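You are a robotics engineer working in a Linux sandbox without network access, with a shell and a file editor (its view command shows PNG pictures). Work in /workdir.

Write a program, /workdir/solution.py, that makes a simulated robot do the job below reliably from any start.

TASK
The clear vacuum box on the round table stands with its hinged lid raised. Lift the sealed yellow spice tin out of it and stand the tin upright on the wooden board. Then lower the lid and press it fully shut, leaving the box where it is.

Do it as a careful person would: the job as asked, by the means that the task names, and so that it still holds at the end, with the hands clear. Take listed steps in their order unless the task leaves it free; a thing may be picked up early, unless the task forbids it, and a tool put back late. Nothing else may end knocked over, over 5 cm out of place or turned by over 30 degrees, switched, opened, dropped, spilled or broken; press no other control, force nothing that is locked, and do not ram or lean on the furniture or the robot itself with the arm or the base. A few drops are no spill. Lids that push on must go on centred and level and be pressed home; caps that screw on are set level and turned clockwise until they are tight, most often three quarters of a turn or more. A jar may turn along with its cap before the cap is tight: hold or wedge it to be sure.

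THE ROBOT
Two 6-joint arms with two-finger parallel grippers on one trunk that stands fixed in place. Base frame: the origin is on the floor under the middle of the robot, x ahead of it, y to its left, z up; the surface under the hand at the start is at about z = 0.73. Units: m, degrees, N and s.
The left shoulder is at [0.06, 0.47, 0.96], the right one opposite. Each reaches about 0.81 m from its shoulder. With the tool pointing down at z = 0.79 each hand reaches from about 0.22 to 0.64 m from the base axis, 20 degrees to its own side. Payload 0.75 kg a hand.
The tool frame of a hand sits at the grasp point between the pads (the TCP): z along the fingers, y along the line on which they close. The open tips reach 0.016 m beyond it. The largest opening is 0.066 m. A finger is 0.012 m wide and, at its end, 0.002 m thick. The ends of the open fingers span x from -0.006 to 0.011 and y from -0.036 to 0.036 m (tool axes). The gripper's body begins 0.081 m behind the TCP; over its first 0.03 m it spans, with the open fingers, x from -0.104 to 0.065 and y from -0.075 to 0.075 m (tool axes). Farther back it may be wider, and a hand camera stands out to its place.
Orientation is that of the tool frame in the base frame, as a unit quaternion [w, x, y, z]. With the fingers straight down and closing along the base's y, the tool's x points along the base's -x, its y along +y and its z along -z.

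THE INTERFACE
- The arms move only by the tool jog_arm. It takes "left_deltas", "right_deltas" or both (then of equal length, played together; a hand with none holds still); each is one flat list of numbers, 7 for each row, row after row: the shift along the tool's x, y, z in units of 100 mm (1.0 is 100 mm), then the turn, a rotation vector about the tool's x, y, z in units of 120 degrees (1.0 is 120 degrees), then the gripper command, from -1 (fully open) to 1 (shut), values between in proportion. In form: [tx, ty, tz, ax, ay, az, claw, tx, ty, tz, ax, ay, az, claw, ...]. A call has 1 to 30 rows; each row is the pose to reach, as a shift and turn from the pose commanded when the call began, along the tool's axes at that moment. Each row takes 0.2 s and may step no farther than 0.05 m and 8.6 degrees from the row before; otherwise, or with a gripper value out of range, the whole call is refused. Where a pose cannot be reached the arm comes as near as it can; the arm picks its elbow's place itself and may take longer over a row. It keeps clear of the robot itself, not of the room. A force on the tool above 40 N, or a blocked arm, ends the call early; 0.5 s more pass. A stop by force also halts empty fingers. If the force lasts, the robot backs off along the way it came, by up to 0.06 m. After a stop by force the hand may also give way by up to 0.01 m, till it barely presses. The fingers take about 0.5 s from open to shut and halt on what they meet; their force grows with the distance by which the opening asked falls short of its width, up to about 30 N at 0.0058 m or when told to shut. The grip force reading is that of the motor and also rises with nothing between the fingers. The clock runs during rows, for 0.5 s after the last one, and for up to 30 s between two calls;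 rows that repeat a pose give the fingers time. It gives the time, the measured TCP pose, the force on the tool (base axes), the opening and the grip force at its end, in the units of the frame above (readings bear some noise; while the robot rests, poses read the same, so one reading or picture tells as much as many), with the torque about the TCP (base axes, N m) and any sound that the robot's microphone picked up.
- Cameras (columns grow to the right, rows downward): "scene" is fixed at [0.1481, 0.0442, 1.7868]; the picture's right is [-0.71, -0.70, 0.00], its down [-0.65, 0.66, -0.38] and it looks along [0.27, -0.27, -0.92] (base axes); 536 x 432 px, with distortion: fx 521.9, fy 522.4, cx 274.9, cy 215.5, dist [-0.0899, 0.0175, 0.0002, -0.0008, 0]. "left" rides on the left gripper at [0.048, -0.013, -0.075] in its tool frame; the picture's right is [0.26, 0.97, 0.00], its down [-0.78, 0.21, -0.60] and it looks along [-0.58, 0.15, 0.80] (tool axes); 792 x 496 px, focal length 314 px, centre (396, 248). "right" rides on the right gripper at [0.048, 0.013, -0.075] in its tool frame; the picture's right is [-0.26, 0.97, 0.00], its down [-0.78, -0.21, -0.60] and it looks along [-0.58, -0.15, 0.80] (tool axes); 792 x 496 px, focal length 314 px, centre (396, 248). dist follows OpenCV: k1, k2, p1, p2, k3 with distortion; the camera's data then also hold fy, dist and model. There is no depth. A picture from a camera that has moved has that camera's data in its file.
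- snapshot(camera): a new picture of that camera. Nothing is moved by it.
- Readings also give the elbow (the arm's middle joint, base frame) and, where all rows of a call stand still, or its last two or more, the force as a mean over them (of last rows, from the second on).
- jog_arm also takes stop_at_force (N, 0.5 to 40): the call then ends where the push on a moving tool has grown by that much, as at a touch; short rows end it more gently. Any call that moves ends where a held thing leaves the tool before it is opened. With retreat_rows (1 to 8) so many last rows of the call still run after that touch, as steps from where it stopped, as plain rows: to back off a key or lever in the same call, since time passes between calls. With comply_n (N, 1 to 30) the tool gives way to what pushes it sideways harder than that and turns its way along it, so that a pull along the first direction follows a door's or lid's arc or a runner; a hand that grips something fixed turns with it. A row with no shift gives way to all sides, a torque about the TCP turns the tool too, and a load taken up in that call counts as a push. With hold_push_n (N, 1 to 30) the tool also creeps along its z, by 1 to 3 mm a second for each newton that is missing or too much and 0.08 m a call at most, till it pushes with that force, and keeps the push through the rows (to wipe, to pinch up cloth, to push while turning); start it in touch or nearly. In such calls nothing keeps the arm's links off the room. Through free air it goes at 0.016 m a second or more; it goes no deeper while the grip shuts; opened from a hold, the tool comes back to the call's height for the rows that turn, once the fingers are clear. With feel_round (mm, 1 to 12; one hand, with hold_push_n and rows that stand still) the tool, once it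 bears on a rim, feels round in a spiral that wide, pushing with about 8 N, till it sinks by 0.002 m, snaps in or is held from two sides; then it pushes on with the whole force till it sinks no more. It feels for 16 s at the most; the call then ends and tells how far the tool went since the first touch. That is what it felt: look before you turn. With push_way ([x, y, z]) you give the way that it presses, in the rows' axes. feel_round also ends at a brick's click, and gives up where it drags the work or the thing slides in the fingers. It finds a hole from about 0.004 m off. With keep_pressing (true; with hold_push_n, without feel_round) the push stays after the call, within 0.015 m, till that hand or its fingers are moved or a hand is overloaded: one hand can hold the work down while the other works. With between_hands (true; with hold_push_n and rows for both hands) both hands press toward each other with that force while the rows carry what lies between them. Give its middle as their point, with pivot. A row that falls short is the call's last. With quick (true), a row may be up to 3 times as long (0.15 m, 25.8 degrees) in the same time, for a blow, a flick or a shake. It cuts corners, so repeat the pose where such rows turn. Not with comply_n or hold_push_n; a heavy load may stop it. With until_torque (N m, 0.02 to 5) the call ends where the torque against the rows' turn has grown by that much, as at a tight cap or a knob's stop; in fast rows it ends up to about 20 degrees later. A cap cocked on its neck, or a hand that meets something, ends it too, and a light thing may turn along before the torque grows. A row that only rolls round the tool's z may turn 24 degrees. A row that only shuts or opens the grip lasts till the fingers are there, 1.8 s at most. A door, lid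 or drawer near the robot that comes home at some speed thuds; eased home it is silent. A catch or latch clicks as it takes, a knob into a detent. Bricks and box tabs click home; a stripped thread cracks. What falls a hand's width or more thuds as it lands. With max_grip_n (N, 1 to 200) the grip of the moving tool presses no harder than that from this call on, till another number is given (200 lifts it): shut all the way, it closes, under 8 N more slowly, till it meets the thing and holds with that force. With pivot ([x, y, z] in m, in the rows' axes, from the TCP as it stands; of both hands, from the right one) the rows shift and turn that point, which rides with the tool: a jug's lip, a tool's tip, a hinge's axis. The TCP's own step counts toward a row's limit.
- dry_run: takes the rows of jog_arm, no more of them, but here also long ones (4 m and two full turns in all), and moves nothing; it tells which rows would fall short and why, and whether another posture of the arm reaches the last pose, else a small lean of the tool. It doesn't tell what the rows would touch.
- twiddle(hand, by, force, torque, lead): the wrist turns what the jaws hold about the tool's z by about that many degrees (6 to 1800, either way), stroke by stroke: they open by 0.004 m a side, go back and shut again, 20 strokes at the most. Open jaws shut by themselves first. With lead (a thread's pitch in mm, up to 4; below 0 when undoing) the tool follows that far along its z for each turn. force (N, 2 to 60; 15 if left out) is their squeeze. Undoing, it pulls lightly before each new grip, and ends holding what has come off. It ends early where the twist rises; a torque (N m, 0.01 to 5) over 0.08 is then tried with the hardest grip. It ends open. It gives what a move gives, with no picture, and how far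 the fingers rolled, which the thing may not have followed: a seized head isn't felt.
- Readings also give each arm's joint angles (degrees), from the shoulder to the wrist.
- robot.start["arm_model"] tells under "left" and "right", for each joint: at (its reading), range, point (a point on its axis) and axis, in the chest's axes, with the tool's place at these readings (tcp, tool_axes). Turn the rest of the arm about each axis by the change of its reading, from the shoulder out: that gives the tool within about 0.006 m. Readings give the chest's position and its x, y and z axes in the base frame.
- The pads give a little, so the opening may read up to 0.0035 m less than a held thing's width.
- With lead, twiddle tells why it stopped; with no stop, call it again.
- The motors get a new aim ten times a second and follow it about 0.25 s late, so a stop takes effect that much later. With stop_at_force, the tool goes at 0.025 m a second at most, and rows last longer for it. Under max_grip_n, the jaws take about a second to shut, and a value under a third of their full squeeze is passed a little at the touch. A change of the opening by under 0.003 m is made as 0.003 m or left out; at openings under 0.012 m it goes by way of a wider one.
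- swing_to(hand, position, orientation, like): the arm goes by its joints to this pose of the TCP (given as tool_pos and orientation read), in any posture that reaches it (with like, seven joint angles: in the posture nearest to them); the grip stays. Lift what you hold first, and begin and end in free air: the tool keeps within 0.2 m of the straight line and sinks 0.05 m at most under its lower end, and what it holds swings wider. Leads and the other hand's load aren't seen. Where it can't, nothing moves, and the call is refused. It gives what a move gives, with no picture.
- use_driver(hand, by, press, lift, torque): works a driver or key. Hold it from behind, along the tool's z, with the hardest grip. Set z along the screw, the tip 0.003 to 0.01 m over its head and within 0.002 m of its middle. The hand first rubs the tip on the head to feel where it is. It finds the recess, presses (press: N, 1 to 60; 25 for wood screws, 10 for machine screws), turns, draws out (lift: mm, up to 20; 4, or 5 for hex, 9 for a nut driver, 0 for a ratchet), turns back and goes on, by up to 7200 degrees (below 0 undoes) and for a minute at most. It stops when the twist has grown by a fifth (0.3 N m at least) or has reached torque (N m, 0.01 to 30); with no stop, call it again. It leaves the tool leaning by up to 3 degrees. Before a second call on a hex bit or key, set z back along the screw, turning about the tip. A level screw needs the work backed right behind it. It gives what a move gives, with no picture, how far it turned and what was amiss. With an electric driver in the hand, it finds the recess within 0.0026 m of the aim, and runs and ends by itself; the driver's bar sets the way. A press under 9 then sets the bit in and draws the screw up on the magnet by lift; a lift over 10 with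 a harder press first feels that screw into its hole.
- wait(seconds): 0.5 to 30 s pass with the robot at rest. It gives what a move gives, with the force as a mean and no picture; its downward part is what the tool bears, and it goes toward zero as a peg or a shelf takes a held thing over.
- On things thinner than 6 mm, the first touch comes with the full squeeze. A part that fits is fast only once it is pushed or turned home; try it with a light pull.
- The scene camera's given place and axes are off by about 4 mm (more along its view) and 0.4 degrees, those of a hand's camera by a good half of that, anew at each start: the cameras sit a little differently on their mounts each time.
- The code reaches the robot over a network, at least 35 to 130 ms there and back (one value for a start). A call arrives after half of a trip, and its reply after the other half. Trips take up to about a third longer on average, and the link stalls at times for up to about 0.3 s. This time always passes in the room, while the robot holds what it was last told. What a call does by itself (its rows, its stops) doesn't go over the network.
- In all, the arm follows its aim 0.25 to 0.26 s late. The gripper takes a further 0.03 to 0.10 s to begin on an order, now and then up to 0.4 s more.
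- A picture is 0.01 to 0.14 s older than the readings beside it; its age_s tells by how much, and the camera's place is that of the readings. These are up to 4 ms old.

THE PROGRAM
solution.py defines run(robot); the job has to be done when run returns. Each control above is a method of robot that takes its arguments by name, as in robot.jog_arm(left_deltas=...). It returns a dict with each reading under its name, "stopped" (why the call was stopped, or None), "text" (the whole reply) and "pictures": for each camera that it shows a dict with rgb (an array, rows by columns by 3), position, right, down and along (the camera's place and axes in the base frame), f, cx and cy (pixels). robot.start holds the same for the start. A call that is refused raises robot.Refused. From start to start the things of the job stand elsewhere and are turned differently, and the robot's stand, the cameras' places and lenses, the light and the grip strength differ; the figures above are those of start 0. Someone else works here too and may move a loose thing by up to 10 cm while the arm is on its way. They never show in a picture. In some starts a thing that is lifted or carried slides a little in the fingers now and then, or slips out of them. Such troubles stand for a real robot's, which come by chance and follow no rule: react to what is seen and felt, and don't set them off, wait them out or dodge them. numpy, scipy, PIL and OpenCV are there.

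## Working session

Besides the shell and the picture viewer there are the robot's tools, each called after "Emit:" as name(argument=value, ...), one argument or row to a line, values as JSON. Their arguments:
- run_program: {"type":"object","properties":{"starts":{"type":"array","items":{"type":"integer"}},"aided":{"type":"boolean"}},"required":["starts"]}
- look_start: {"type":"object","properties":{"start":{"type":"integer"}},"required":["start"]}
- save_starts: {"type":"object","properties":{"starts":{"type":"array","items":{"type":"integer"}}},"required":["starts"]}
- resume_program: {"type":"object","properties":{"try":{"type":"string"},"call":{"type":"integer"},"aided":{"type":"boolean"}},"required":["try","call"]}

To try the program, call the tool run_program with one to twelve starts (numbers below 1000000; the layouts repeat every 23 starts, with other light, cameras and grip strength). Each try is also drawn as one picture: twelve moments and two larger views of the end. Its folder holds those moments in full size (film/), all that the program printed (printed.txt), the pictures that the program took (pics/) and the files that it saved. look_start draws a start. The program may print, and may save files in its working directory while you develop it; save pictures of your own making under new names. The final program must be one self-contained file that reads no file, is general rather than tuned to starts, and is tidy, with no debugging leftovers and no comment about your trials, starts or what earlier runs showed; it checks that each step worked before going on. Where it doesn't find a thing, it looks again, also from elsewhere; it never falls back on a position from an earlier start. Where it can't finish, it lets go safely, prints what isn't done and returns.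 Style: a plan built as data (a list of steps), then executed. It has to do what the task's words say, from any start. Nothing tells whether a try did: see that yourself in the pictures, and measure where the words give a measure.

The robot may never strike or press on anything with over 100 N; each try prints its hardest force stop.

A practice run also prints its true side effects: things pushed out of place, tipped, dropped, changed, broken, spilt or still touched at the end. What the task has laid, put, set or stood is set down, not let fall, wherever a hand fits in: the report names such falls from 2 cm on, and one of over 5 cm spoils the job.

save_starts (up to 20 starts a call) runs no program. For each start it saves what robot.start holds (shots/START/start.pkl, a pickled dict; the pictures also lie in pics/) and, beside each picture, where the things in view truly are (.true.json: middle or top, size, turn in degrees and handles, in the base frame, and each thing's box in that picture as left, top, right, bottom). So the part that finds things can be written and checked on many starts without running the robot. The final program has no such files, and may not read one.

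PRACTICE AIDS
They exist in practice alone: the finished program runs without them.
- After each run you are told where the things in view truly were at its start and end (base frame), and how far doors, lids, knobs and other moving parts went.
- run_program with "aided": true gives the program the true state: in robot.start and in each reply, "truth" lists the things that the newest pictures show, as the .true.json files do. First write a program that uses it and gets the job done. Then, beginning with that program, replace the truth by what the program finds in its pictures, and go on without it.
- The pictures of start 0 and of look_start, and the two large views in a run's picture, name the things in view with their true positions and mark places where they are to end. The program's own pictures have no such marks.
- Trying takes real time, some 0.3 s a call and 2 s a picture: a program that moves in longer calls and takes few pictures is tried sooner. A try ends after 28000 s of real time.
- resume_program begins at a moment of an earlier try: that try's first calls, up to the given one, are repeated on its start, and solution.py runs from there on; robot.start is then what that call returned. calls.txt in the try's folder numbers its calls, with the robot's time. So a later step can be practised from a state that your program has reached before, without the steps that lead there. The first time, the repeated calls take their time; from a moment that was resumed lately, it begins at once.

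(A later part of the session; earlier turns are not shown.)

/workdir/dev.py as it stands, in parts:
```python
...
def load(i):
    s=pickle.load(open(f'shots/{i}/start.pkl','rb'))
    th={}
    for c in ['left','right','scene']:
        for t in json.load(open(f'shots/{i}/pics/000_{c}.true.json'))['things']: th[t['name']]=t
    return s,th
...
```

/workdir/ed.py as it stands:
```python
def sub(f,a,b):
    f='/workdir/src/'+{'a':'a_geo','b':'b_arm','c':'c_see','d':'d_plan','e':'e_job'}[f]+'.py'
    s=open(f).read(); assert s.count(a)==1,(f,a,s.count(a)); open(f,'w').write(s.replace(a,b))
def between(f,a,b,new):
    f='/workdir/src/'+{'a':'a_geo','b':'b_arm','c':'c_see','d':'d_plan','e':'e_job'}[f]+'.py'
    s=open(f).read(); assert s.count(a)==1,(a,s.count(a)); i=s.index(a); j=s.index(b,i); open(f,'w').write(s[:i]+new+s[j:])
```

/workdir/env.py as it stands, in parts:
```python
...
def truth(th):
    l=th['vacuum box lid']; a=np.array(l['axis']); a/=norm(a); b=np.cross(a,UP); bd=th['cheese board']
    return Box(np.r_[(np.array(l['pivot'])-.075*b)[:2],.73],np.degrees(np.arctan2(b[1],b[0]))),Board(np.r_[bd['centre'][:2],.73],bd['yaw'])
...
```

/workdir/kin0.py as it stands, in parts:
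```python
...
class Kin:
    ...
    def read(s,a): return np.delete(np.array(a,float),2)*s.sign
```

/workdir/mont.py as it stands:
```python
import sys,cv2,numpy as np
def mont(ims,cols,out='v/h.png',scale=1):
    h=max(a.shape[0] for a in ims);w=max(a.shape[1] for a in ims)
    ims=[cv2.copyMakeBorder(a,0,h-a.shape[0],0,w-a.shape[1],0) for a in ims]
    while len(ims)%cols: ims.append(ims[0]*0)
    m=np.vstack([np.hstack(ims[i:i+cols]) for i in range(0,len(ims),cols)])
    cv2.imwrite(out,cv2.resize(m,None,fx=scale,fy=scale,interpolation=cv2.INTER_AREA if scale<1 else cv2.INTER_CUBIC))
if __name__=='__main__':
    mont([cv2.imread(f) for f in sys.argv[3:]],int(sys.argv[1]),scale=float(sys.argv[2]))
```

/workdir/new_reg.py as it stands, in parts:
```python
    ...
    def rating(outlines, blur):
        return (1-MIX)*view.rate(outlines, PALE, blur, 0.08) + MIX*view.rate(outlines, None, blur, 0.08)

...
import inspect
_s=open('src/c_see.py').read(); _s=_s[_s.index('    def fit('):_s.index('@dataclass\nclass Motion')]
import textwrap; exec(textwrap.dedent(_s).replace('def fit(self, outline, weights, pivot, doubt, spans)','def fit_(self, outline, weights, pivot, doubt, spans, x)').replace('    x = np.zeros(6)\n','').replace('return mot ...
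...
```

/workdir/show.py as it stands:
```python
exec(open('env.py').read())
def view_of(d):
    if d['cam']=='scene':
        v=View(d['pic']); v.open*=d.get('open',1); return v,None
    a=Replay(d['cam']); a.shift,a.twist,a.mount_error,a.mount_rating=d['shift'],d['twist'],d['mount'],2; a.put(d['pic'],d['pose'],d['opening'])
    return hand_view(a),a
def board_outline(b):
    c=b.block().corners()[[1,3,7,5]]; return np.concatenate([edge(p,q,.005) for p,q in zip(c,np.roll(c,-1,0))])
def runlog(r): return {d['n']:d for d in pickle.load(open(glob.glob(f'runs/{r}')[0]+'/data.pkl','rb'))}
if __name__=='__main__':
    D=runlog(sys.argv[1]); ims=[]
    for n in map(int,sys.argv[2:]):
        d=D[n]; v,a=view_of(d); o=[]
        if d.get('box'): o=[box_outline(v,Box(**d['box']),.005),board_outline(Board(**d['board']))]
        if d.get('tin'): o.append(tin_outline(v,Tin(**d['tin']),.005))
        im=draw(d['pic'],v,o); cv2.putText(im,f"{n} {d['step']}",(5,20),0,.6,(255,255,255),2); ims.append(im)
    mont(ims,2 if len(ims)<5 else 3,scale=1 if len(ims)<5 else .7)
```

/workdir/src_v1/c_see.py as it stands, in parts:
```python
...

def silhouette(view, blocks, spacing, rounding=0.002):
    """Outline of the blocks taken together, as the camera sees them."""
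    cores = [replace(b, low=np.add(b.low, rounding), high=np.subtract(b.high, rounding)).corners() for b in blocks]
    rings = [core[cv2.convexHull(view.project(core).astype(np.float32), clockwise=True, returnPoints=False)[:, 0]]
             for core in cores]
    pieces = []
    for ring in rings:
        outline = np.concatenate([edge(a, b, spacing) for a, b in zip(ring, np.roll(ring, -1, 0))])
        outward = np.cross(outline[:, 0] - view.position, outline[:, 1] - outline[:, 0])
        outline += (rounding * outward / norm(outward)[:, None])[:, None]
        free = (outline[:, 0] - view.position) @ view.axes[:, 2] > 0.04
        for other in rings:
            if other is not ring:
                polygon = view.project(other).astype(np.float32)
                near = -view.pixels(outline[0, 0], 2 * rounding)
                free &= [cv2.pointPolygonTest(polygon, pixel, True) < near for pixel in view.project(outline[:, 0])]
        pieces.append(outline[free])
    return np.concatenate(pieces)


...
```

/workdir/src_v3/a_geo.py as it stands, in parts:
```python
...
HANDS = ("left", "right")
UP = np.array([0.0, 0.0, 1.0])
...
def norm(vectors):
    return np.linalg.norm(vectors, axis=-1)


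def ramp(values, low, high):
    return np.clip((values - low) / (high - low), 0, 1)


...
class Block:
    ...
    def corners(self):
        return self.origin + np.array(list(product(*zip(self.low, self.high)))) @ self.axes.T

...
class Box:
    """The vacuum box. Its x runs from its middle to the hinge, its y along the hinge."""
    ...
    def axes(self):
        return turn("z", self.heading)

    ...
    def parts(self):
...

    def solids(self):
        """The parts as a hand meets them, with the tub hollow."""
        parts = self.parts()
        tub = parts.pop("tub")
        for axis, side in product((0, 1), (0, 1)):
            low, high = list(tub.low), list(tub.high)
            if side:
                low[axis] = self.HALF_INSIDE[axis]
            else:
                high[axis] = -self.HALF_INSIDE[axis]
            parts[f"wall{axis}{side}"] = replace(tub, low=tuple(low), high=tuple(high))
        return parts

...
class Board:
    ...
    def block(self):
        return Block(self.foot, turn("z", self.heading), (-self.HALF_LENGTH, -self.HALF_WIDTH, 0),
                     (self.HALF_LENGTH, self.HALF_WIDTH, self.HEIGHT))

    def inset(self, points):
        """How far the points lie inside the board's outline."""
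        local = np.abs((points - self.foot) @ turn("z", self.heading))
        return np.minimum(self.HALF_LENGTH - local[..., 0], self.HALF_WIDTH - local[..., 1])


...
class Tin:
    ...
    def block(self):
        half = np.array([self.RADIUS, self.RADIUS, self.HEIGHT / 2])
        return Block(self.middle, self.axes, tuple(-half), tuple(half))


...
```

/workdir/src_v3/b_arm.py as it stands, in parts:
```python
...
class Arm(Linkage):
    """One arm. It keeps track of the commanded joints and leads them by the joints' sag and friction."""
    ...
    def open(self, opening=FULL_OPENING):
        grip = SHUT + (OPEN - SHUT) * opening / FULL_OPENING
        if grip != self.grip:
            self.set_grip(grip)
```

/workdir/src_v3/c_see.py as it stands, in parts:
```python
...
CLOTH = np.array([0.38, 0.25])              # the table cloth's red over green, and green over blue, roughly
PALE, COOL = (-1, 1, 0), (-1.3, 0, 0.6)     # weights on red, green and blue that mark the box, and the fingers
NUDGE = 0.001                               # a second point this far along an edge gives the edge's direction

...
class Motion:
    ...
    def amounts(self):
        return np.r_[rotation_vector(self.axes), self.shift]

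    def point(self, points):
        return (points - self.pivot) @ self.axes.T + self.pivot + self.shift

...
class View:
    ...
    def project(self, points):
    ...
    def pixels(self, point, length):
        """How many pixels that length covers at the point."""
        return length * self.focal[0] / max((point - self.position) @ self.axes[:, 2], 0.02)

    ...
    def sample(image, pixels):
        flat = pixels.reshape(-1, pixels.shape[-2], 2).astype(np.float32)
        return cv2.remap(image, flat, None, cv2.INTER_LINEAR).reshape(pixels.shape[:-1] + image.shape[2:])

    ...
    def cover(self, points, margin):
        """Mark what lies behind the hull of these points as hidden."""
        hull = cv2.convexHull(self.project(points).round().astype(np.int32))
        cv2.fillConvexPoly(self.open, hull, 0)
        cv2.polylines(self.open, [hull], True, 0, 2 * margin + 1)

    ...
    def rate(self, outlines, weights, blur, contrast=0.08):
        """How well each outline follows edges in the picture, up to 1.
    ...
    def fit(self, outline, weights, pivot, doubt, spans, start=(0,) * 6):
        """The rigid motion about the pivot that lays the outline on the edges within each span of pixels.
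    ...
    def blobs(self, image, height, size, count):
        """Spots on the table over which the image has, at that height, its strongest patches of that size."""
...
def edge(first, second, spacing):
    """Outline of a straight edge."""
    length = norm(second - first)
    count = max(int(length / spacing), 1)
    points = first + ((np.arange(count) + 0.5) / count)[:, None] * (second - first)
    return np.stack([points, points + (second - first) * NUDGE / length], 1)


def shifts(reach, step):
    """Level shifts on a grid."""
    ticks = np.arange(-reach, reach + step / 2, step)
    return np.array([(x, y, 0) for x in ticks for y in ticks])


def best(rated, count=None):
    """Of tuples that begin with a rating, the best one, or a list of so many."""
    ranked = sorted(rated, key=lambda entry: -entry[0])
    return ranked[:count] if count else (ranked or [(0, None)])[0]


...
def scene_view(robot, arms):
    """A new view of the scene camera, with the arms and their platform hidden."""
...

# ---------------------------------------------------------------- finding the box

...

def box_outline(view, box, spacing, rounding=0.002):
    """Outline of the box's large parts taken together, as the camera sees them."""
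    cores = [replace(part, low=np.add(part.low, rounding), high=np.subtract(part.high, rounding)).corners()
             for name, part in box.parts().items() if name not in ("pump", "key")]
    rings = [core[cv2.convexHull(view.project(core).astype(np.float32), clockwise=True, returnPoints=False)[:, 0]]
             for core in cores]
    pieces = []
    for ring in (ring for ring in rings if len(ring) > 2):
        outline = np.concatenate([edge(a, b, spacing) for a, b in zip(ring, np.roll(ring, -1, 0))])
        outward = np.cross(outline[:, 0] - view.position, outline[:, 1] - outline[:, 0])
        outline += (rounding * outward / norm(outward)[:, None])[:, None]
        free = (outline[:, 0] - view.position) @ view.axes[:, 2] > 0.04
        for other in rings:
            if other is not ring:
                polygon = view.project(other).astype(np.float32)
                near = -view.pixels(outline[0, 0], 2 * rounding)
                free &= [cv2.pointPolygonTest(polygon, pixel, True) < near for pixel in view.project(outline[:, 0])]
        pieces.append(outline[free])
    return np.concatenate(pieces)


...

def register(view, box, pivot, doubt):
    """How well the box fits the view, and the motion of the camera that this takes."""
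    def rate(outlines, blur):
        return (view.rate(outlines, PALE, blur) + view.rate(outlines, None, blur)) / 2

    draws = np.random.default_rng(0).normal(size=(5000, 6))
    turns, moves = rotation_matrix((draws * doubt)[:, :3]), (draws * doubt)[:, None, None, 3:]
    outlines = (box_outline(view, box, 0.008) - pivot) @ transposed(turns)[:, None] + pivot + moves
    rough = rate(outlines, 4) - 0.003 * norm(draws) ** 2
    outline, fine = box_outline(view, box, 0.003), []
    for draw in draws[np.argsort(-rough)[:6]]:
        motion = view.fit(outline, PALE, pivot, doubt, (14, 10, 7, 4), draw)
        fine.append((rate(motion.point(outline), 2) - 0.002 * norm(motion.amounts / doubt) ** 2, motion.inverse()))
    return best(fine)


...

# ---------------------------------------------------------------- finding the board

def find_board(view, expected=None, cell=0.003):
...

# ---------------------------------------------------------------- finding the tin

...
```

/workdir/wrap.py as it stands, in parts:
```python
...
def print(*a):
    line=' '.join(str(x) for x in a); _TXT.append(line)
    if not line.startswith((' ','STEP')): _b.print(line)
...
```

View /workdir/v/a.png

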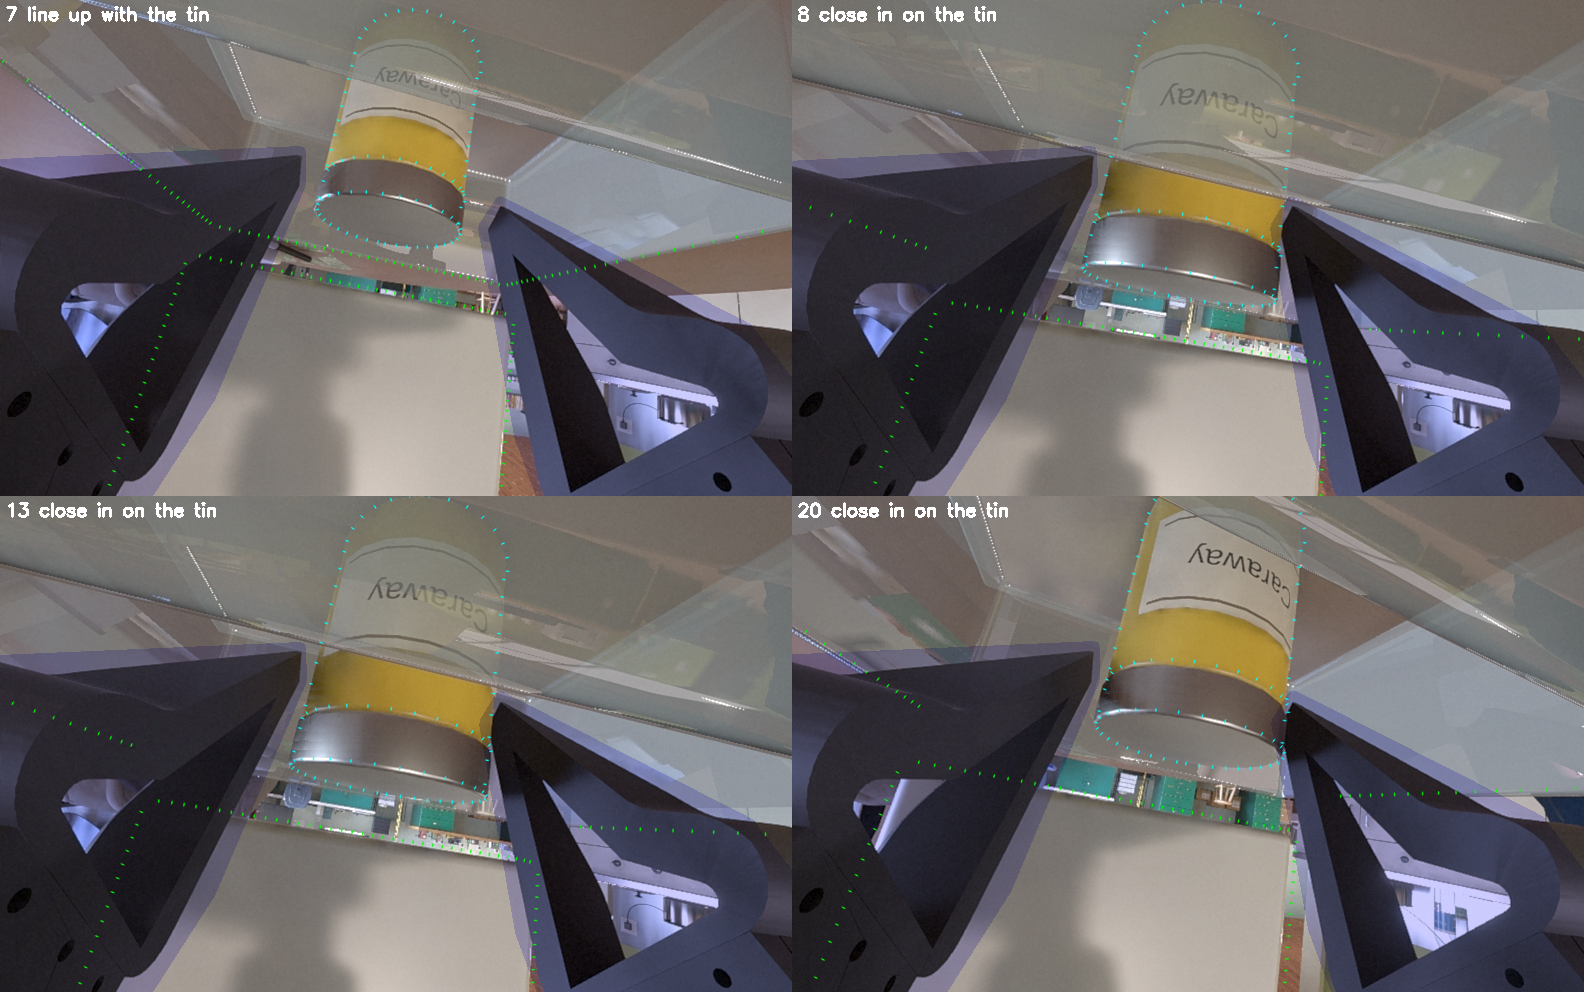

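```bash
cd /workdir && P=runs/016_start100/pics; python3 mont.py 3 .65 $P/030_left.png $P/065_left.png $P/109_left.png $P/155_right.png $P/191_right.png $P/224_right.png $P/040_scene.png $P/077_scene.png $P/164_scene.png $P/199_scene.png $P/233_scene.png $P/313_scene.png
```

```text
(no output)
```

View /workdir/v/h.png

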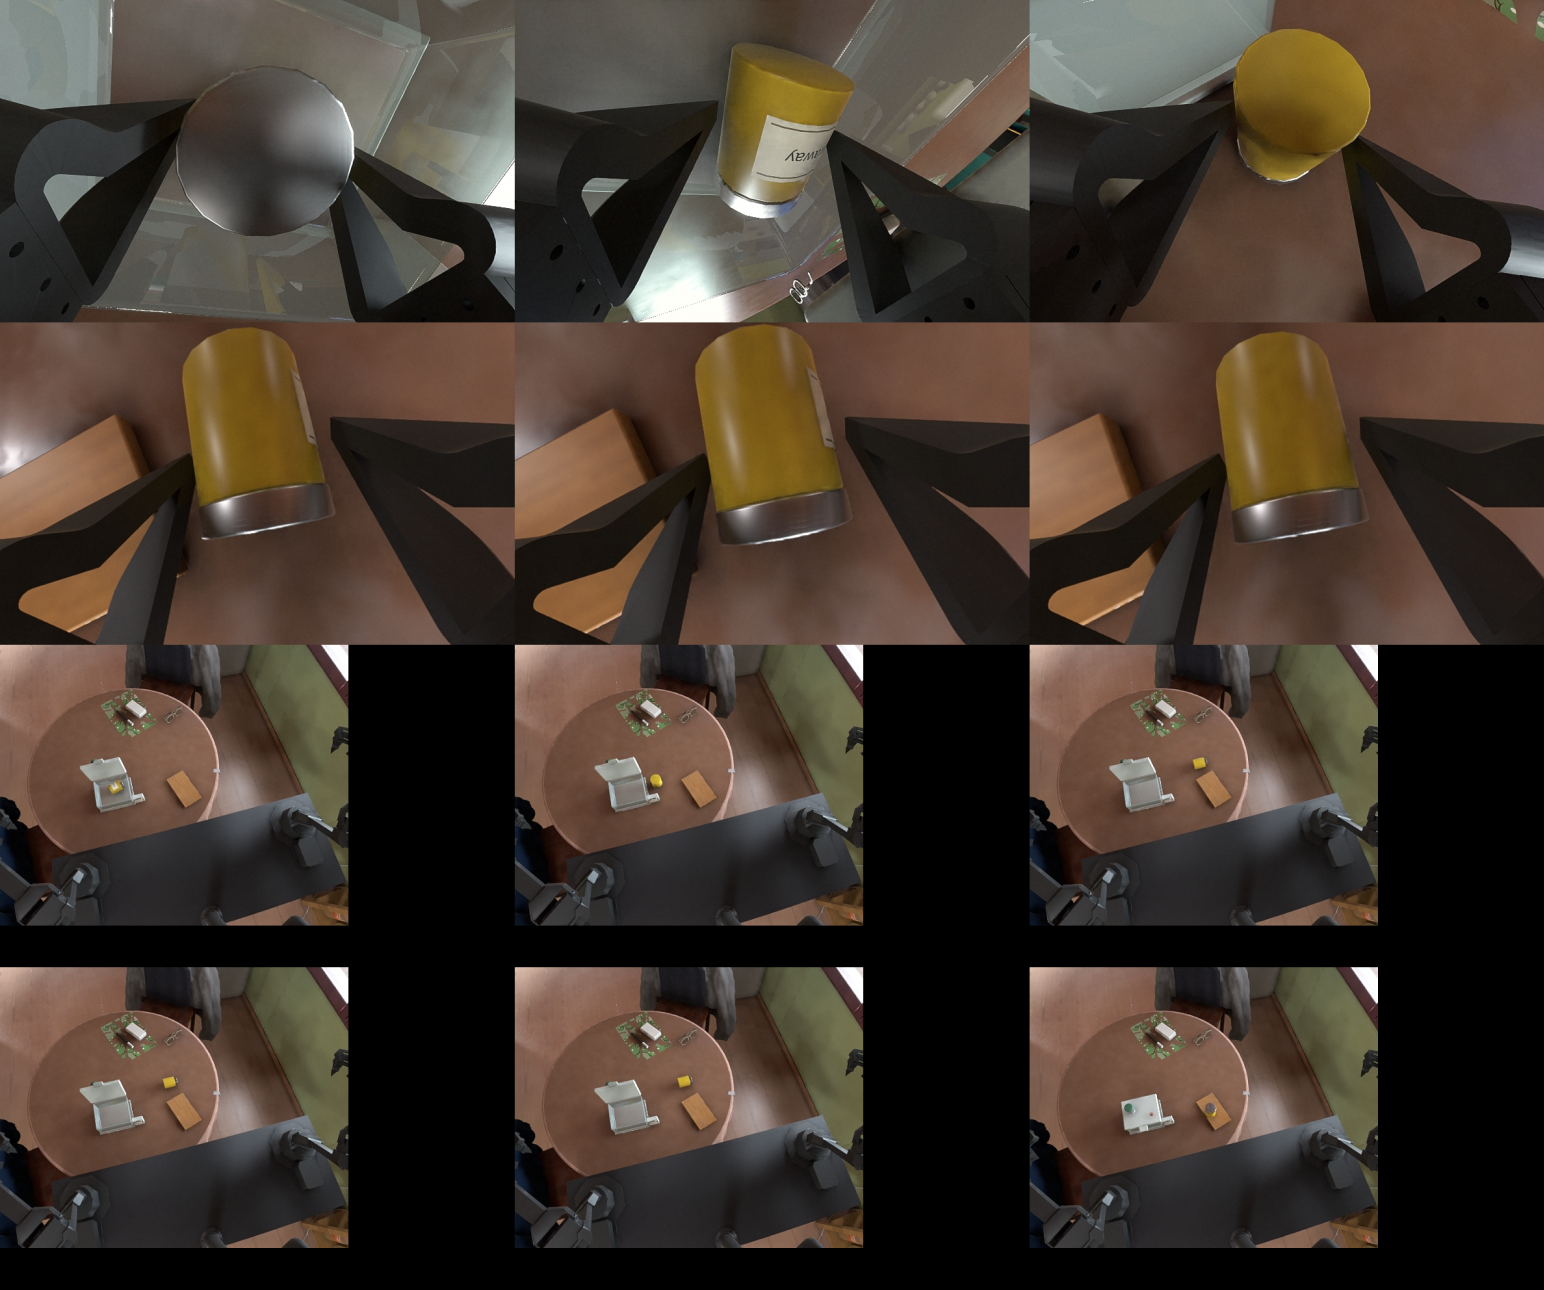

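```bash
cd /workdir && ls -la runs/*/data.pkl | awk '{print $5/1e6, $9}' | tail -45; df -h . | tail -1; cat t35.py; cat t36.py
```

```text
17.4284 runs/008_start21/data.pkl
9.65292 runs/008_start22/data.pkl
9.65059 runs/008_start35/data.pkl
16.2508 runs/008_start6/data.pkl
9.65211 runs/008_start8/data.pkl
0.696047 runs/009_start13/data.pkl
16.7359 runs/010_start13/data.pkl
14.8598 runs/011_start0/data.pkl
18.4034 runs/011_start1/data.pkl
12.0144 runs/011_start10/data.pkl
14.8572 runs/011_start35/data.pkl
11.3208 runs/011_start6/data.pkl
19.5799 runs/011_start8/data.pkl
34.9259 runs/012_start11/data.pkl
24.301 runs/012_start14/data.pkl
17.2201 runs/012_start15/data.pkl
22.6369 runs/012_start16/data.pkl
21.9432 runs/012_start18/data.pkl
20.7606 runs/012_start19/data.pkl
19.5813 runs/012_start2/data.pkl
12.4992 runs/012_start20/data.pkl
11.3188 runs/012_start4/data.pkl
14.9461 runs/012_start5/data.pkl
14.8608 runs/012_start7/data.pkl
13.6793 runs/012_start9/data.pkl
46.6226 runs/013_start10/data.pkl
13.4055 runs/013_start11/data.pkl
150.567 runs/013_start14/data.pkl
131.853 runs/013_start5/data.pkl
29.1724 runs/013_start7/data.pkl
65.8439 runs/013_start8/data.pkl
19.0537 runs/014_start10/data.pkl
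15.7658 runs/014_start12/data.pkl
24.0277 runs/014_start14/data.pkl
13.4063 runs/014_start17/data.pkl
17.621 runs/014_start3/data.pkl
14.5856 runs/014_start8/data.pkl
6.57619 runs/015_start0/data.pkl
54.2163 runs/015_start1/data.pkl
25.8824 runs/015_start13/data.pkl
17.1983 runs/015_start19/data.pkl
37.685 runs/015_start20/data.pkl
45.7003 runs/015_start21/data.pkl
25.2074 runs/017_start100/data.pkl
40.2134 runs/017_start102/data.pkl
/dev/vda        252G  4.1G   78G   5% /
exec(open('show.py').read().split("if __name__")[0])
D=runlog(sys.argv[1]); ims=[]
for n in map(int,sys.argv[2:]):
    d=D[n]; v,a=view_of(d); e=[x for k,x in D.items() if k<=n and x.get('board')][-1]
    if d['cam']!='scene': t=Tin(**d['tin']); v.cover(t.rims(),int(v.pixels(t.middle,.004)))
    sh,b=find_board(v,Board(**e['board']))
    red,warm,_=v.tints; wood=v.open*(1-v.yellow)*ramp(warm,.06,.17)*ramp(red,-.12,-.04)
    ims+=[draw(d['pic'],v,[board_outline(b),board_outline(Board(**e['board']))]),draw({'rgb':(np.dstack([wood,v.yellow,1-v.open])*255).astype('uint8')},v,[board_outline(b)])]
mont(ims,2,scale=.8)
exec(open('show.py').read().split("if __name__")[0])
for r in sorted(glob.glob('runs/01[2-9]*/data.pkl')):
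    r=r.split('/')[1]; D=runlog(r); th={}
    first=None; out=[]
    for n,d in D.items():
        for t in d['truth'] or []: th[t['name']]=t
        if 'cheese board' not in th: continue
        b=th['cheese board']; R=turn('z',b['yaw'])
        if d['step'].startswith(('carry','check')) and any(t['name']=='spice tin' for t in d['truth']):
            e=((np.array(th['spice tin']['centre'])-b['centre'])@R*1000)[:2].round()
            if norm(e)<70: out.append((d['step'][:2],d['cam'][0],e.tolist()))
    print(r,out[:1],out[-1:],len(out))
```

```bash
cd /workdir && cat > p1.py <<'E'
from ed import *
sub('a','''    def solids(self):
        """The parts as a hand meets them''','''    def bulk(self):
        """The parts that make up the box's outline."""
        return [part for name, part in self.parts().items() if name not in ("pump", "key")]

    def solids(self):
        """The parts as a hand meets them''')
sub('a','''    def inset(self, points):''','''    def bulk(self):
        return [self.block()]

    def inset(self, points):''')
sub('c','''PALE, COOL = (-1, 1, 0), (-1.3, 0, 0.6)     # weights on red, green and blue that mark the box, and the fingers
''','''PALE = (-1, 1, 0)                           # weights on red, green and blue that mark the box,
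WARM = (0, 2, -2)                           # the board,
COOL = (-1.3, 0, 0.6)                       # and the fingers
''')
between('c','# ---------------------------------------------------------------- finding the box','def register(','''# ---------------------------------------------------------------- finding the box and the board

POSE_DOUBT = np.array([3, 3, 3, 0.009, 0.009, 0.005])   # how far a hand may be turned and shifted against the box


def silhouette(view, thing, spacing, rounding=0.002):
    """Outline of the box or the board, as the camera sees it."""
    cores = [replace(part, low=np.add(part.low, rounding), high=np.subtract(part.high, rounding)).corners()
             for part in thing.bulk()]
    rings = [core[cv2.convexHull(view.project(core).astype(np.float32), clockwise=True, returnPoints=False)[:, 0]]
             for core in cores]
    pieces = []
    for ring in (ring for ring in rings if len(ring) > 2):
        outline = np.concatenate([edge(a, b, spacing) for a, b in zip(ring, np.roll(ring, -1, 0))])
        outward = np.cross(outline[:, 0] - view.position, outline[:, 1] - outline[:, 0])
        outline += (rounding * outward / norm(outward)[:, None])[:, None]
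        free = (outline[:, 0] - view.position) @ view.axes[:, 2] > 0.04
        for other in rings:
            if other is not ring:
                polygon = view.project(other).astype(np.float32)
                near = -view.pixels(outline[0, 0], 2 * rounding)
                free &= [cv2.pointPolygonTest(polygon, pixel, True) < near for pixel in view.project(outline[:, 0])]
        pieces.append(outline[free])
    return np.concatenate(pieces)


def match(view, guesses, weights, count):
    """Slide the guesses over the table and fit so many of the best closely; returns those, each with its rating."""
    grid, rough, fine = shifts(0.072, 0.012), [], []
    for thing in guesses:
        blur = round(view.pixels(thing.foot, 0.006), 1)
        ratings = view.rate(silhouette(view, thing, 0.02) + grid[:, None, None], weights, blur)
        rough.append((ratings.max(), replace(thing, foot=thing.foot + grid[ratings.argmax()]), blur))
    for _, thing, blur in best(rough, count):
        for span in (3.3 * blur, 1.3 * blur):
            motion = view.fit(silhouette(view, thing, 0.008), weights, thing.foot, (0, 0, 10, 0.02, 0.02, 0),
                              (span, 0.7 * span))
            thing = replace(thing, foot=motion.point(thing.foot), heading=thing.heading + motion.amounts[2])
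        fine.append((view.rate(silhouette(view, thing, 0.008), weights, blur / 2), thing))
    return fine


def find_box(view, lid_angles):
    """The box, anywhere on the table and with its lid at one of these angles, and its rating."""
    red, _, light = view.tints
    spots = view.blobs(ramp(-red, 0, 0.3) * (light > -0.05), 0.08, 0.18, 3)
    guesses = [Box(*guess) for guess in product(spots, range(-180, 180, 12), lid_angles)]
    return best(match(view, guesses, PALE, 5 * len(lid_angles)))


def find_board(view):
    """The board, anywhere on the table, and its rating."""
    red, warm, _ = view.tints
    spots = view.blobs(ramp(warm, 0, 0.2) * ramp(red, -0.2, -0.1), Board.HEIGHT, 0.12, 6)
    return best(match(view, [Board(*guess) for guess in product(spots, range(-90, 90, 9))], WARM, 5))


''')
between('c','# ---------------------------------------------------------------- finding the board\n','# ---------------------------------------------------------------- finding the tin','')
s=open('src/c_see.py').read().replace('box_outline(','silhouette('); open('src/c_see.py','w').write(s)
E
python3 p1.py; sed -i 's/box_outline(/silhouette(/g' show.py
cat > t41.py <<'E'
exec(open('show.py').read().split("if __name__")[0])
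class R(FakeRobot):
    def snapshot(s,camera): return s.start
bad=[]
for i in list(range(40))+list(range(100,160)):
    s,th=load(i); r=R(s); v=scene_view(r,[Arm(r,h) for h in HANDS]); t=time.time()
    if 'cheese board' not in th or 'vacuum box lid' not in th: print(i,'no truth'); continue
    B,D=truth(th); ra,b=find_board(v); t=time.time()-t
    seen=v.sample(v.open,v.project(silhouette(v,D,.005)[:,0])).mean()
    rb,bx=find_box(v,{90})
    e=(b.foot-D.foot)*1000; eb=(bx.foot-B.foot)*1000
    v.cover(D.block().corners(),4); r2,_=find_board(v)
    print(i,f'board {ra:.2f} seen {seen:.2f} err {e[:2].round()} {(b.heading-D.heading+90)%180-90:.1f} other {r2:.2f} | box {rb:.2f} {eb[:2].round()} {bx.heading-B.heading:.1f} | rel {(e-eb)[:2].round()} {t:.1f}s',flush=True)
E
python3 t41.py
```

```text
0 board 0.70 seen 0.77 err [-2.  0.] 0.6 other 0.43 | box 0.67 [-0. -1.] 0.2 | rel [-1.  2.] 0.4s
1 board 0.72 seen 1.00 err [ 3. -2.] 0.1 other 0.29 | box 0.70 [-3. -1.] 0.3 | rel [ 6. -1.] 0.3s
2 board 0.55 seen 0.35 err [-50. -16.] 6.5 other 0.31 | box 0.77 [-6.  0.] 0.2 | rel [-44. -16.] 0.3s
3 board 0.43 seen 0.24 err [388. 539.] 31.2 other 0.43 | box 0.71 [-3. -1.] 0.4 | rel [391. 539.] 0.3s
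4 board 0.52 seen 0.31 err [ 7. -5.] -0.7 other 0.45 | box 0.75 [6. 1.] 0.3 | rel [ 1. -6.] 0.3s
5 board 0.42 seen 0.33 err [-28.  -6.] 0.3 other 0.32 | box 0.70 [4. 8.] -0.6 | rel [-33. -14.] 0.3s
6 board 0.80 seen 1.00 err [3. 1.] -0.2 other 0.34 | box 0.70 [-2.  2.] 0.0 | rel [ 5. -1.] 0.3s
7 board 0.66 seen 0.94 err [ 8. -6.] -0.6 other 0.29 | box 0.78 [ 8. -8.] 0.3 | rel [0. 3.] 0.3s
8 board 0.71 seen 1.00 err [ 4. -0.] 0.2 other 0.34 | box 0.74 [6. 5.] 0.2 | rel [-3. -5.] 0.3s
9 board 0.78 seen 0.50 err [-5. -5.] 1.7 other 0.31 | box 0.61 [-1. -2.] 0.7 | rel [-4. -3.] 0.3s
10 board 0.48 seen 0.19 err [-16.  -0.] 0.2 other 0.42 | box 0.69 [-11.  -2.] 0.4 | rel [-5.  1.] 0.3s
11 board 0.65 seen 0.39 err [-5. -4.] 0.9 other 0.43 | box 0.73 [-5. -5.] 0.9 | rel [-0.  1.] 0.3s
12 board 0.60 seen 0.69 err [-5. -2.] 0.2 other 0.38 | box 0.73 [ 3. -3.] 0.5 | rel [-8.  1.] 0.3s
13 board 0.77 seen 0.91 err [12. -0.] 0.5 other 0.41 | box 0.74 [9. 7.] 0.5 | rel [ 4. -7.] 0.3s
14 board 0.52 seen 0.33 err [317. 653.] -22.5 other 0.52 | box 0.77 [-6. -2.] -0.1 | rel [324. 655.] 0.3s
15 board 0.43 seen 0.08 err [282. 625.] 84.3 other 0.43 | box 0.81 [8. 5.] -0.4 | rel [274. 620.] 0.3s
16 board 0.77 seen 0.99 err [-1. -8.] 1.1 other 0.53 | box 0.75 [-3. -3.] 0.2 | rel [ 2. -5.] 0.3s
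17 board 0.34 seen 0.09 err [ 408. -107.] 39.2 other 0.34 | box 0.32 [99.  5.] 179.7 | rel [ 309. -113.] 0.3s
18 board 0.62 seen 0.39 err [7. 4.] 4.4 other 0.34 | box 0.79 [4. 2.] 0.2 | rel [3. 2.] 0.2s
19 board 0.64 seen 0.99 err [-2. 12.] 0.6 other 0.44 | box 0.76 [-5.  8.] 0.4 | rel [4. 4.] 0.3s
20 board 0.77 seen 1.00 err [ 3. 10.] 0.4 other 0.57 | box 0.78 [2. 5.] 0.5 | rel [0. 5.] 0.3s
21 board 0.60 seen 0.25 err [51. 95.] 38.0 other 0.60 | box 0.84 [ 0. -3.] -0.0 | rel [51. 98.] 0.3s
22 board 0.82 seen 0.73 err [ 8. 12.] 0.3 other 0.34 | box 0.81 [2. 9.] 0.4 | rel [6. 3.] 0.3s
23 board 0.69 seen 0.51 err [-1. -2.] 0.8 other 0.52 | box 0.65 [ 0. -2.] 0.8 | rel [-1.  0.] 0.3s
24 board 0.46 seen 0.27 err [-8.  1.] -0.3 other 0.37 | box 0.84 [-8. -2.] 0.0 | rel [-0.  3.] 0.3s
25 board 0.41 seen 0.24 err [414. 570.] -26.6 other 0.41 | box 0.81 [3. 1.] 0.1 | rel [412. 568.] 0.3s
26 board 0.66 seen 0.54 err [12.  1.] -2.5 other 0.59 | box 0.68 [5. 7.] 0.1 | rel [ 7. -6.] 0.3s
27 board 0.62 seen 0.61 err [2. 1.] -0.5 other 0.42 | box 0.75 [6. 3.] 0.8 | rel [-4. -2.] 0.3s
28 board 0.76 seen 0.52 err [ 6. -5.] -0.7 other 0.49 | box 0.62 [12. -7.] -0.1 | rel [-6.  2.] 0.3s
29 board 0.62 seen 0.37 err [ 9. -5.] -0.5 other 0.44 | box 0.84 [ 3. -2.] 0.1 | rel [ 6. -2.] 0.3s
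30 board 0.78 seen 0.54 err [-5. -7.] 0.0 other 0.31 | box 0.77 [-3. -6.] 0.2 | rel [-2. -2.] 0.3s
31 board 0.83 seen 1.00 err [-6.  1.] -0.8 other 0.33 | box 0.81 [-1.  0.] -0.3 | rel [-5.  1.] 0.3s
32 board 0.78 seen 0.47 err [-4. -5.] -0.4 other 0.38 | box 0.78 [-2.  2.] 0.0 | rel [-1. -7.] 0.3s
33 board 0.70 seen 0.50 err [-2.  4.] 0.7 other 0.30 | box 0.57 [3. 1.] -0.3 | rel [-5.  3.] 0.3s
34 board 0.41 seen 0.04 err [291. 377.] 51.8 other 0.41 | box 0.79 [-3. -5.] 0.4 | rel [295. 382.] 0.3s
35 board 0.64 seen 0.45 err [-7. -8.] -3.6 other 0.63 | box 0.39 [ 94. -94.] 197.4 | rel [-101.   86.] 0.3s
36 board 0.56 seen 0.30 err [ -8. -13.] 4.6 other 0.42 | box 0.83 [-7. -5.] -0.2 | rel [-1. -8.] 0.3s
37 board 0.36 seen 0.21 err [419. 627.] 9.5 other 0.36 | box 0.77 [-0.  2.] 0.7 | rel [420. 625.] 0.3s
38 board 0.79 seen 0.72 err [-1. -1.] 0.7 other 0.42 | box 0.82 [-4. -5.] 0.1 | rel [3. 4.] 0.3s
39 board 0.55 seen 0.35 err [-6. -4.] 0.1 other 0.46 | box 0.84 [-2. -2.] 0.3 | rel [-4. -2.] 0.3s
100 board 0.73 seen 1.00 err [-9.  5.] 0.3 other 0.55 | box 0.57 [-5.  2.] -0.2 | rel [-3.  3.] 0.3s
101 board 0.50 seen 0.21 err [431. 521.] -35.3 other 0.50 | box 0.81 [ 1. -1.] 0.5 | rel [431. 522.] 0.3s
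102 board 0.72 seen 0.99 err [ 3. -3.] 0.8 other 0.48 | box 0.80 [ 0. -5.] 0.5 | rel [3. 2.] 0.3s
103 board 0.54 seen 0.24 err [388. 504.] -80.2 other 0.54 | box 0.58 [-4. -2.] 0.0 | rel [392. 506.] 0.3s
104 board 0.63 seen 0.60 err [6. 8.] 0.2 other 0.39 | box 0.73 [-1.  7.] -0.3 | rel [7. 1.] 0.3s
105 board 0.68 seen 0.47 err [-11.   4.] 2.9 other 0.31 | box 0.84 [-9.  1.] -0.2 | rel [-2.  3.] 0.3s
106 board 0.71 seen 0.52 err [2. 2.] 0.1 other 0.39 | box 0.78 [4. 6.] 0.4 | rel [-3. -4.] 0.3s
107 board 0.81 seen 0.57 err [3. 1.] -0.4 other 0.36 | box 0.77 [ 5. -1.] 0.2 | rel [-2.  2.] 0.2s
108 board 0.76 seen 1.00 err [3. 2.] -0.9 other 0.40 | box 0.74 [ 2. -6.] 0.2 | rel [1. 8.] 0.3s
109 board 0.80 seen 1.00 err [5. 7.] -0.2 other 0.29 | box 0.73 [-2.  6.] 0.5 | rel [7. 1.] 0.3s
110 board 0.76 seen 0.65 err [5. 1.] -0.3 other 0.37 | box 0.78 [-3.  4.] 0.4 | rel [ 7. -3.] 0.3s
111 board 0.73 seen 0.57 err [-1. 11.] 0.3 other 0.46 | box 0.51 [-6.  5.] 0.7 | rel [4. 6.] 0.3s
112 board 0.74 seen 1.00 err [8. 7.] 0.6 other 0.37 | box 0.80 [ 2. 14.] 0.6 | rel [ 6. -8.] 0.3s
113 board 0.81 seen 0.50 err [-6.  5.] 0.0 other 0.41 | box 0.74 [-3.  0.] 0.1 | rel [-3.  4.] 0.3s
114 board 0.84 seen 0.70 err [15. -5.] -0.6 other 0.35 | box 0.84 [11. -6.] 0.2 | rel [4. 1.] 0.3s
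115 board 0.71 seen 0.39 err [2. 2.] -0.5 other 0.32 | box 0.82 [ 1. -1.] -0.3 | rel [1. 3.] 0.3s
116 board 0.81 seen 1.00 err [-1.  5.] 0.2 other 0.40 | box 0.79 [-5.  2.] 0.5 | rel [4. 3.] 0.3s
117 board 0.40 seen 0.28 err [4. 3.] 0.4 other 0.42 | box 0.79 [-2. -1.] 0.6 | rel [7. 5.] 0.3s
118 board 0.64 seen 0.48 err [-2. -2.] -3.1 other 0.51 | box 0.40 [-12.  -0.] 0.9 | rel [10. -2.] 0.3s
119 board 0.51 seen 0.38 err [2. 6.] -2.3 other 0.40 | box 0.73 [11.  9.] -0.5 | rel [-9. -3.] 0.3s
120 board 0.42 seen 0.25 err [29.  9.] -0.5 other 0.39 | box 0.85 [ 4. -1.] -0.2 | rel [25. 10.] 0.3s
121 board 0.46 seen 0.26 err [3. 2.] 1.7 other 0.44 | box 0.34 [ 68. -29.] -85.8 | rel [-65.  31.] 0.3s
122 board 0.66 seen 0.42 err [-6. -3.] 2.3 other 0.38 | box 0.83 [-1. -0.] 0.2 | rel [-5. -2.] 0.3s
123 board 0.76 seen 1.00 err [-9. 13.] 0.3 other 0.41 | box 0.74 [-4.  9.] -0.0 | rel [-5.  4.] 0.3s
124 board 0.76 seen 0.65 err [ 6. -9.] -0.8 other 0.45 | box 0.74 [ 8. -3.] 0.0 | rel [-2. -6.] 0.3s
125 board 0.86 seen 0.94 err [ -2. -13.] 1.2 other 0.45 | box 0.43 [  86. -102.] 178.0 | rel [-88.  89.] 0.3s
126 board 0.61 seen 0.43 err [-2. -6.] 1.8 other 0.55 | box 0.80 [ -4. -11.] 1.1 | rel [2. 5.] 0.3s
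127 board 0.59 seen 0.75 err [ 0. -0.] -3.7 other 0.36 | box 0.78 [ 2. -5.] 0.2 | rel [-2.  4.] 0.3s
128 board 0.66 seen 0.54 err [4. 0.] -0.2 other 0.43 | box 0.73 [11. -2.] -0.3 | rel [-7.  2.] 0.3s
129 board 0.63 seen 0.80 err [ 3. 18.] -0.2 other 0.39 | box 0.78 [ 3. 13.] 0.0 | rel [0. 5.] 0.3s
130 board 0.34 seen 0.10 err [364. 616.] 72.9 other 0.45 | box 0.79 [-2. -1.] 0.3 | rel [365. 616.] 0.3s
131 board 0.79 seen 1.00 err [1. 0.] -0.8 other 0.47 | box 0.82 [ 2. -6.] -0.3 | rel [-1.  6.] 0.3s
132 board 0.70 seen 0.70 err [-1.  0.] -0.4 other 0.38 | box 0.79 [-4. -4.] 0.3 | rel [3. 5.] 0.3s
133 board 0.78 seen 0.56 err [-4. 10.] -0.0 other 0.35 | box 0.79 [-7.  3.] 0.5 | rel [3. 6.] 0.3s
134 board 0.55 seen 0.28 err [17.  2.] 0.7 other 0.47 | box 0.81 [10.  2.] 0.4 | rel [7. 1.] 0.3s
135 board 0.88 seen 1.00 err [-1.  1.] 0.2 other 0.48 | box 0.70 [-2. -3.] 0.1 | rel [1. 4.] 0.3s
136 board 0.53 seen 0.32 err [ 9. -3.] 0.6 other 0.40 | box 0.82 [ 4. -4.] 0.6 | rel [5. 1.] 0.3s
137 board 0.78 seen 0.76 err [8. 0.] -0.5 other 0.42 | box 0.80 [ 3. -2.] 0.3 | rel [6. 2.] 0.3s
138 board 0.83 seen 0.87 err [5. 4.] 0.5 other 0.46 | box 0.78 [1. 1.] 0.3 | rel [4. 3.] 0.3s
139 board 0.70 seen 0.61 err [5. 2.] 0.6 other 0.48 | box 0.76 [6. 3.] 0.7 | rel [-1. -1.] 0.3s
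140 board 0.46 seen 0.29 err [27. 50.] -89.9 other 0.44 | box 0.77 [-1. -2.] 0.8 | rel [28. 52.] 0.3s
141 board 0.59 seen 0.34 err [ 489. -588.] 47.5 other 0.59 | box 0.70 [-3.  2.] 0.2 | rel [ 492. -590.] 0.3s
142 board 0.42 seen 0.25 err [55.  0.] -88.5 other 0.37 | box 0.80 [-2. -8.] 0.3 | rel [57.  8.] 0.3s
143 board 0.80 seen 0.60 err [ 5. -1.] 0.6 other 0.39 | box 0.83 [-1.  1.] 0.9 | rel [ 6. -2.] 0.3s
144 board 0.60 seen 0.33 err [  7. -13.] -0.4 other 0.42 | box 0.75 [  0. -10.] 0.2 | rel [ 7. -2.] 0.3s
145 board 0.66 seen 0.72 err [ -2. -16.] -4.3 other 0.50 | box 0.72 [  2. -14.] 0.5 | rel [-4. -2.] 0.3s
146 board 0.63 seen 1.00 err [5. 4.] -0.1 other 0.38 | box 0.64 [ 3. 10.] 0.0 | rel [ 2. -6.] 0.3s
147 board 0.69 seen 0.41 err [-5.  3.] -0.9 other 0.34 | box 0.84 [-4. -1.] 0.1 | rel [-0.  4.] 0.3s
148 board 0.82 seen 0.58 err [-7. -9.] 1.0 other 0.35 | box 0.51 [-7. -2.] 1.0 | rel [ 1. -7.] 0.3s
149 board 0.74 seen 0.98 err [-7. -6.] 0.6 other 0.61 | box 0.74 [-5.  1.] 0.2 | rel [-2. -7.] 0.3s
150 board 0.72 seen 0.71 err [1. 7.] -3.2 other 0.45 | box 0.78 [-1.  3.] 0.3 | rel [1. 4.] 0.3s
151 board 0.35 seen 0.20 err [584. 526.] 32.6 other 0.35 | box 0.77 [-7. -9.] -0.3 | rel [591. 535.] 0.3s
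152 board 0.32 seen 0.14 err [471. 625.] 4.3 other 0.32 | box 0.79 [-0. 10.] 0.2 | rel [471. 616.] 0.3s
153 board 0.62 seen 0.45 err [ 4. 10.] -0.6 other 0.41 | box 0.74 [ 1. 11.] 0.1 | rel [ 3. -1.] 0.3s
154 board 0.81 seen 0.66 err [6. 6.] -0.4 other 0.36 | box 0.78 [6. 1.] 0.1 | rel [-0.  5.] 0.3s
155 board 0.89 seen 0.92 err [-6.  0.] -0.7 other 0.66 | box 0.82 [-6. -4.] 0.1 | rel [1. 4.] 0.3s
156 board 0.57 seen 0.32 err [-0.  2.] 1.3 other 0.50 | box 0.71 [-5.  3.] -0.2 | rel [ 5. -1.] 0.3s
157 board 0.42 seen 0.12 err [  17. -434.] 12.6 other 0.42 | box 0.74 [8. 3.] 0.9 | rel [   9. -437.] 0.3s
158 board 0.74 seen 1.00 err [ 5. 10.] 0.5 other 0.56 | box 0.68 [8. 5.] -0.1 | rel [-3.  5.] 0.3s
159 board 0.76 seen 1.00 err [10.  6.] -0.0 other 0.47 | box 0.81 [7. 8.] -0.1 | rel [ 4. -3.] 0.3s
```

```bash
cd /workdir && cat > p2.py <<'E'
from ed import *
between('c','def find_board(view):','def register(','''def find_board(view):
    """The board, anywhere on the table, and its rating: for its edges, and for wood and no wood round them."""
    red, warm, _ = view.tints
    wood = ramp(warm, 0, 0.1) * ramp(red, -0.2, -0.1)

    def woodiness(board):
        points = board.foot + Board.HEIGHT * UP + shifts(0.12, 0.006)
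        inset, pixels = board.inset(points), view.project(points)
        values, seen = view.sample(wood, pixels), view.sample(view.open, pixels)
        inside, around = (values[zone] @ seen[zone] / (seen[zone].sum() + 10)
                          for zone in (inset > 0.004, abs(inset + 0.02) < 0.01))
        return inside - 0.5 * around

    spots = view.blobs(wood * ramp(warm, -0.1, 0.2), Board.HEIGHT, 0.12, 6)
    boards = match(view, [Board(*guess) for guess in product(spots, range(-90, 90, 9))], WARM, 8)
    return best((rating * woodiness(board), board) for rating, board in boards)


''')
E
python3 p2.py; sed -i 's/rb,bx=find_box(v,{90})/rb,bx=0,B/' t41.py; python3 t41.py | cut -d'|' -f1 | sort -k5 -n | awk 'NR%1==0' | column -c 200
```

```text
bash: column: command not found
```

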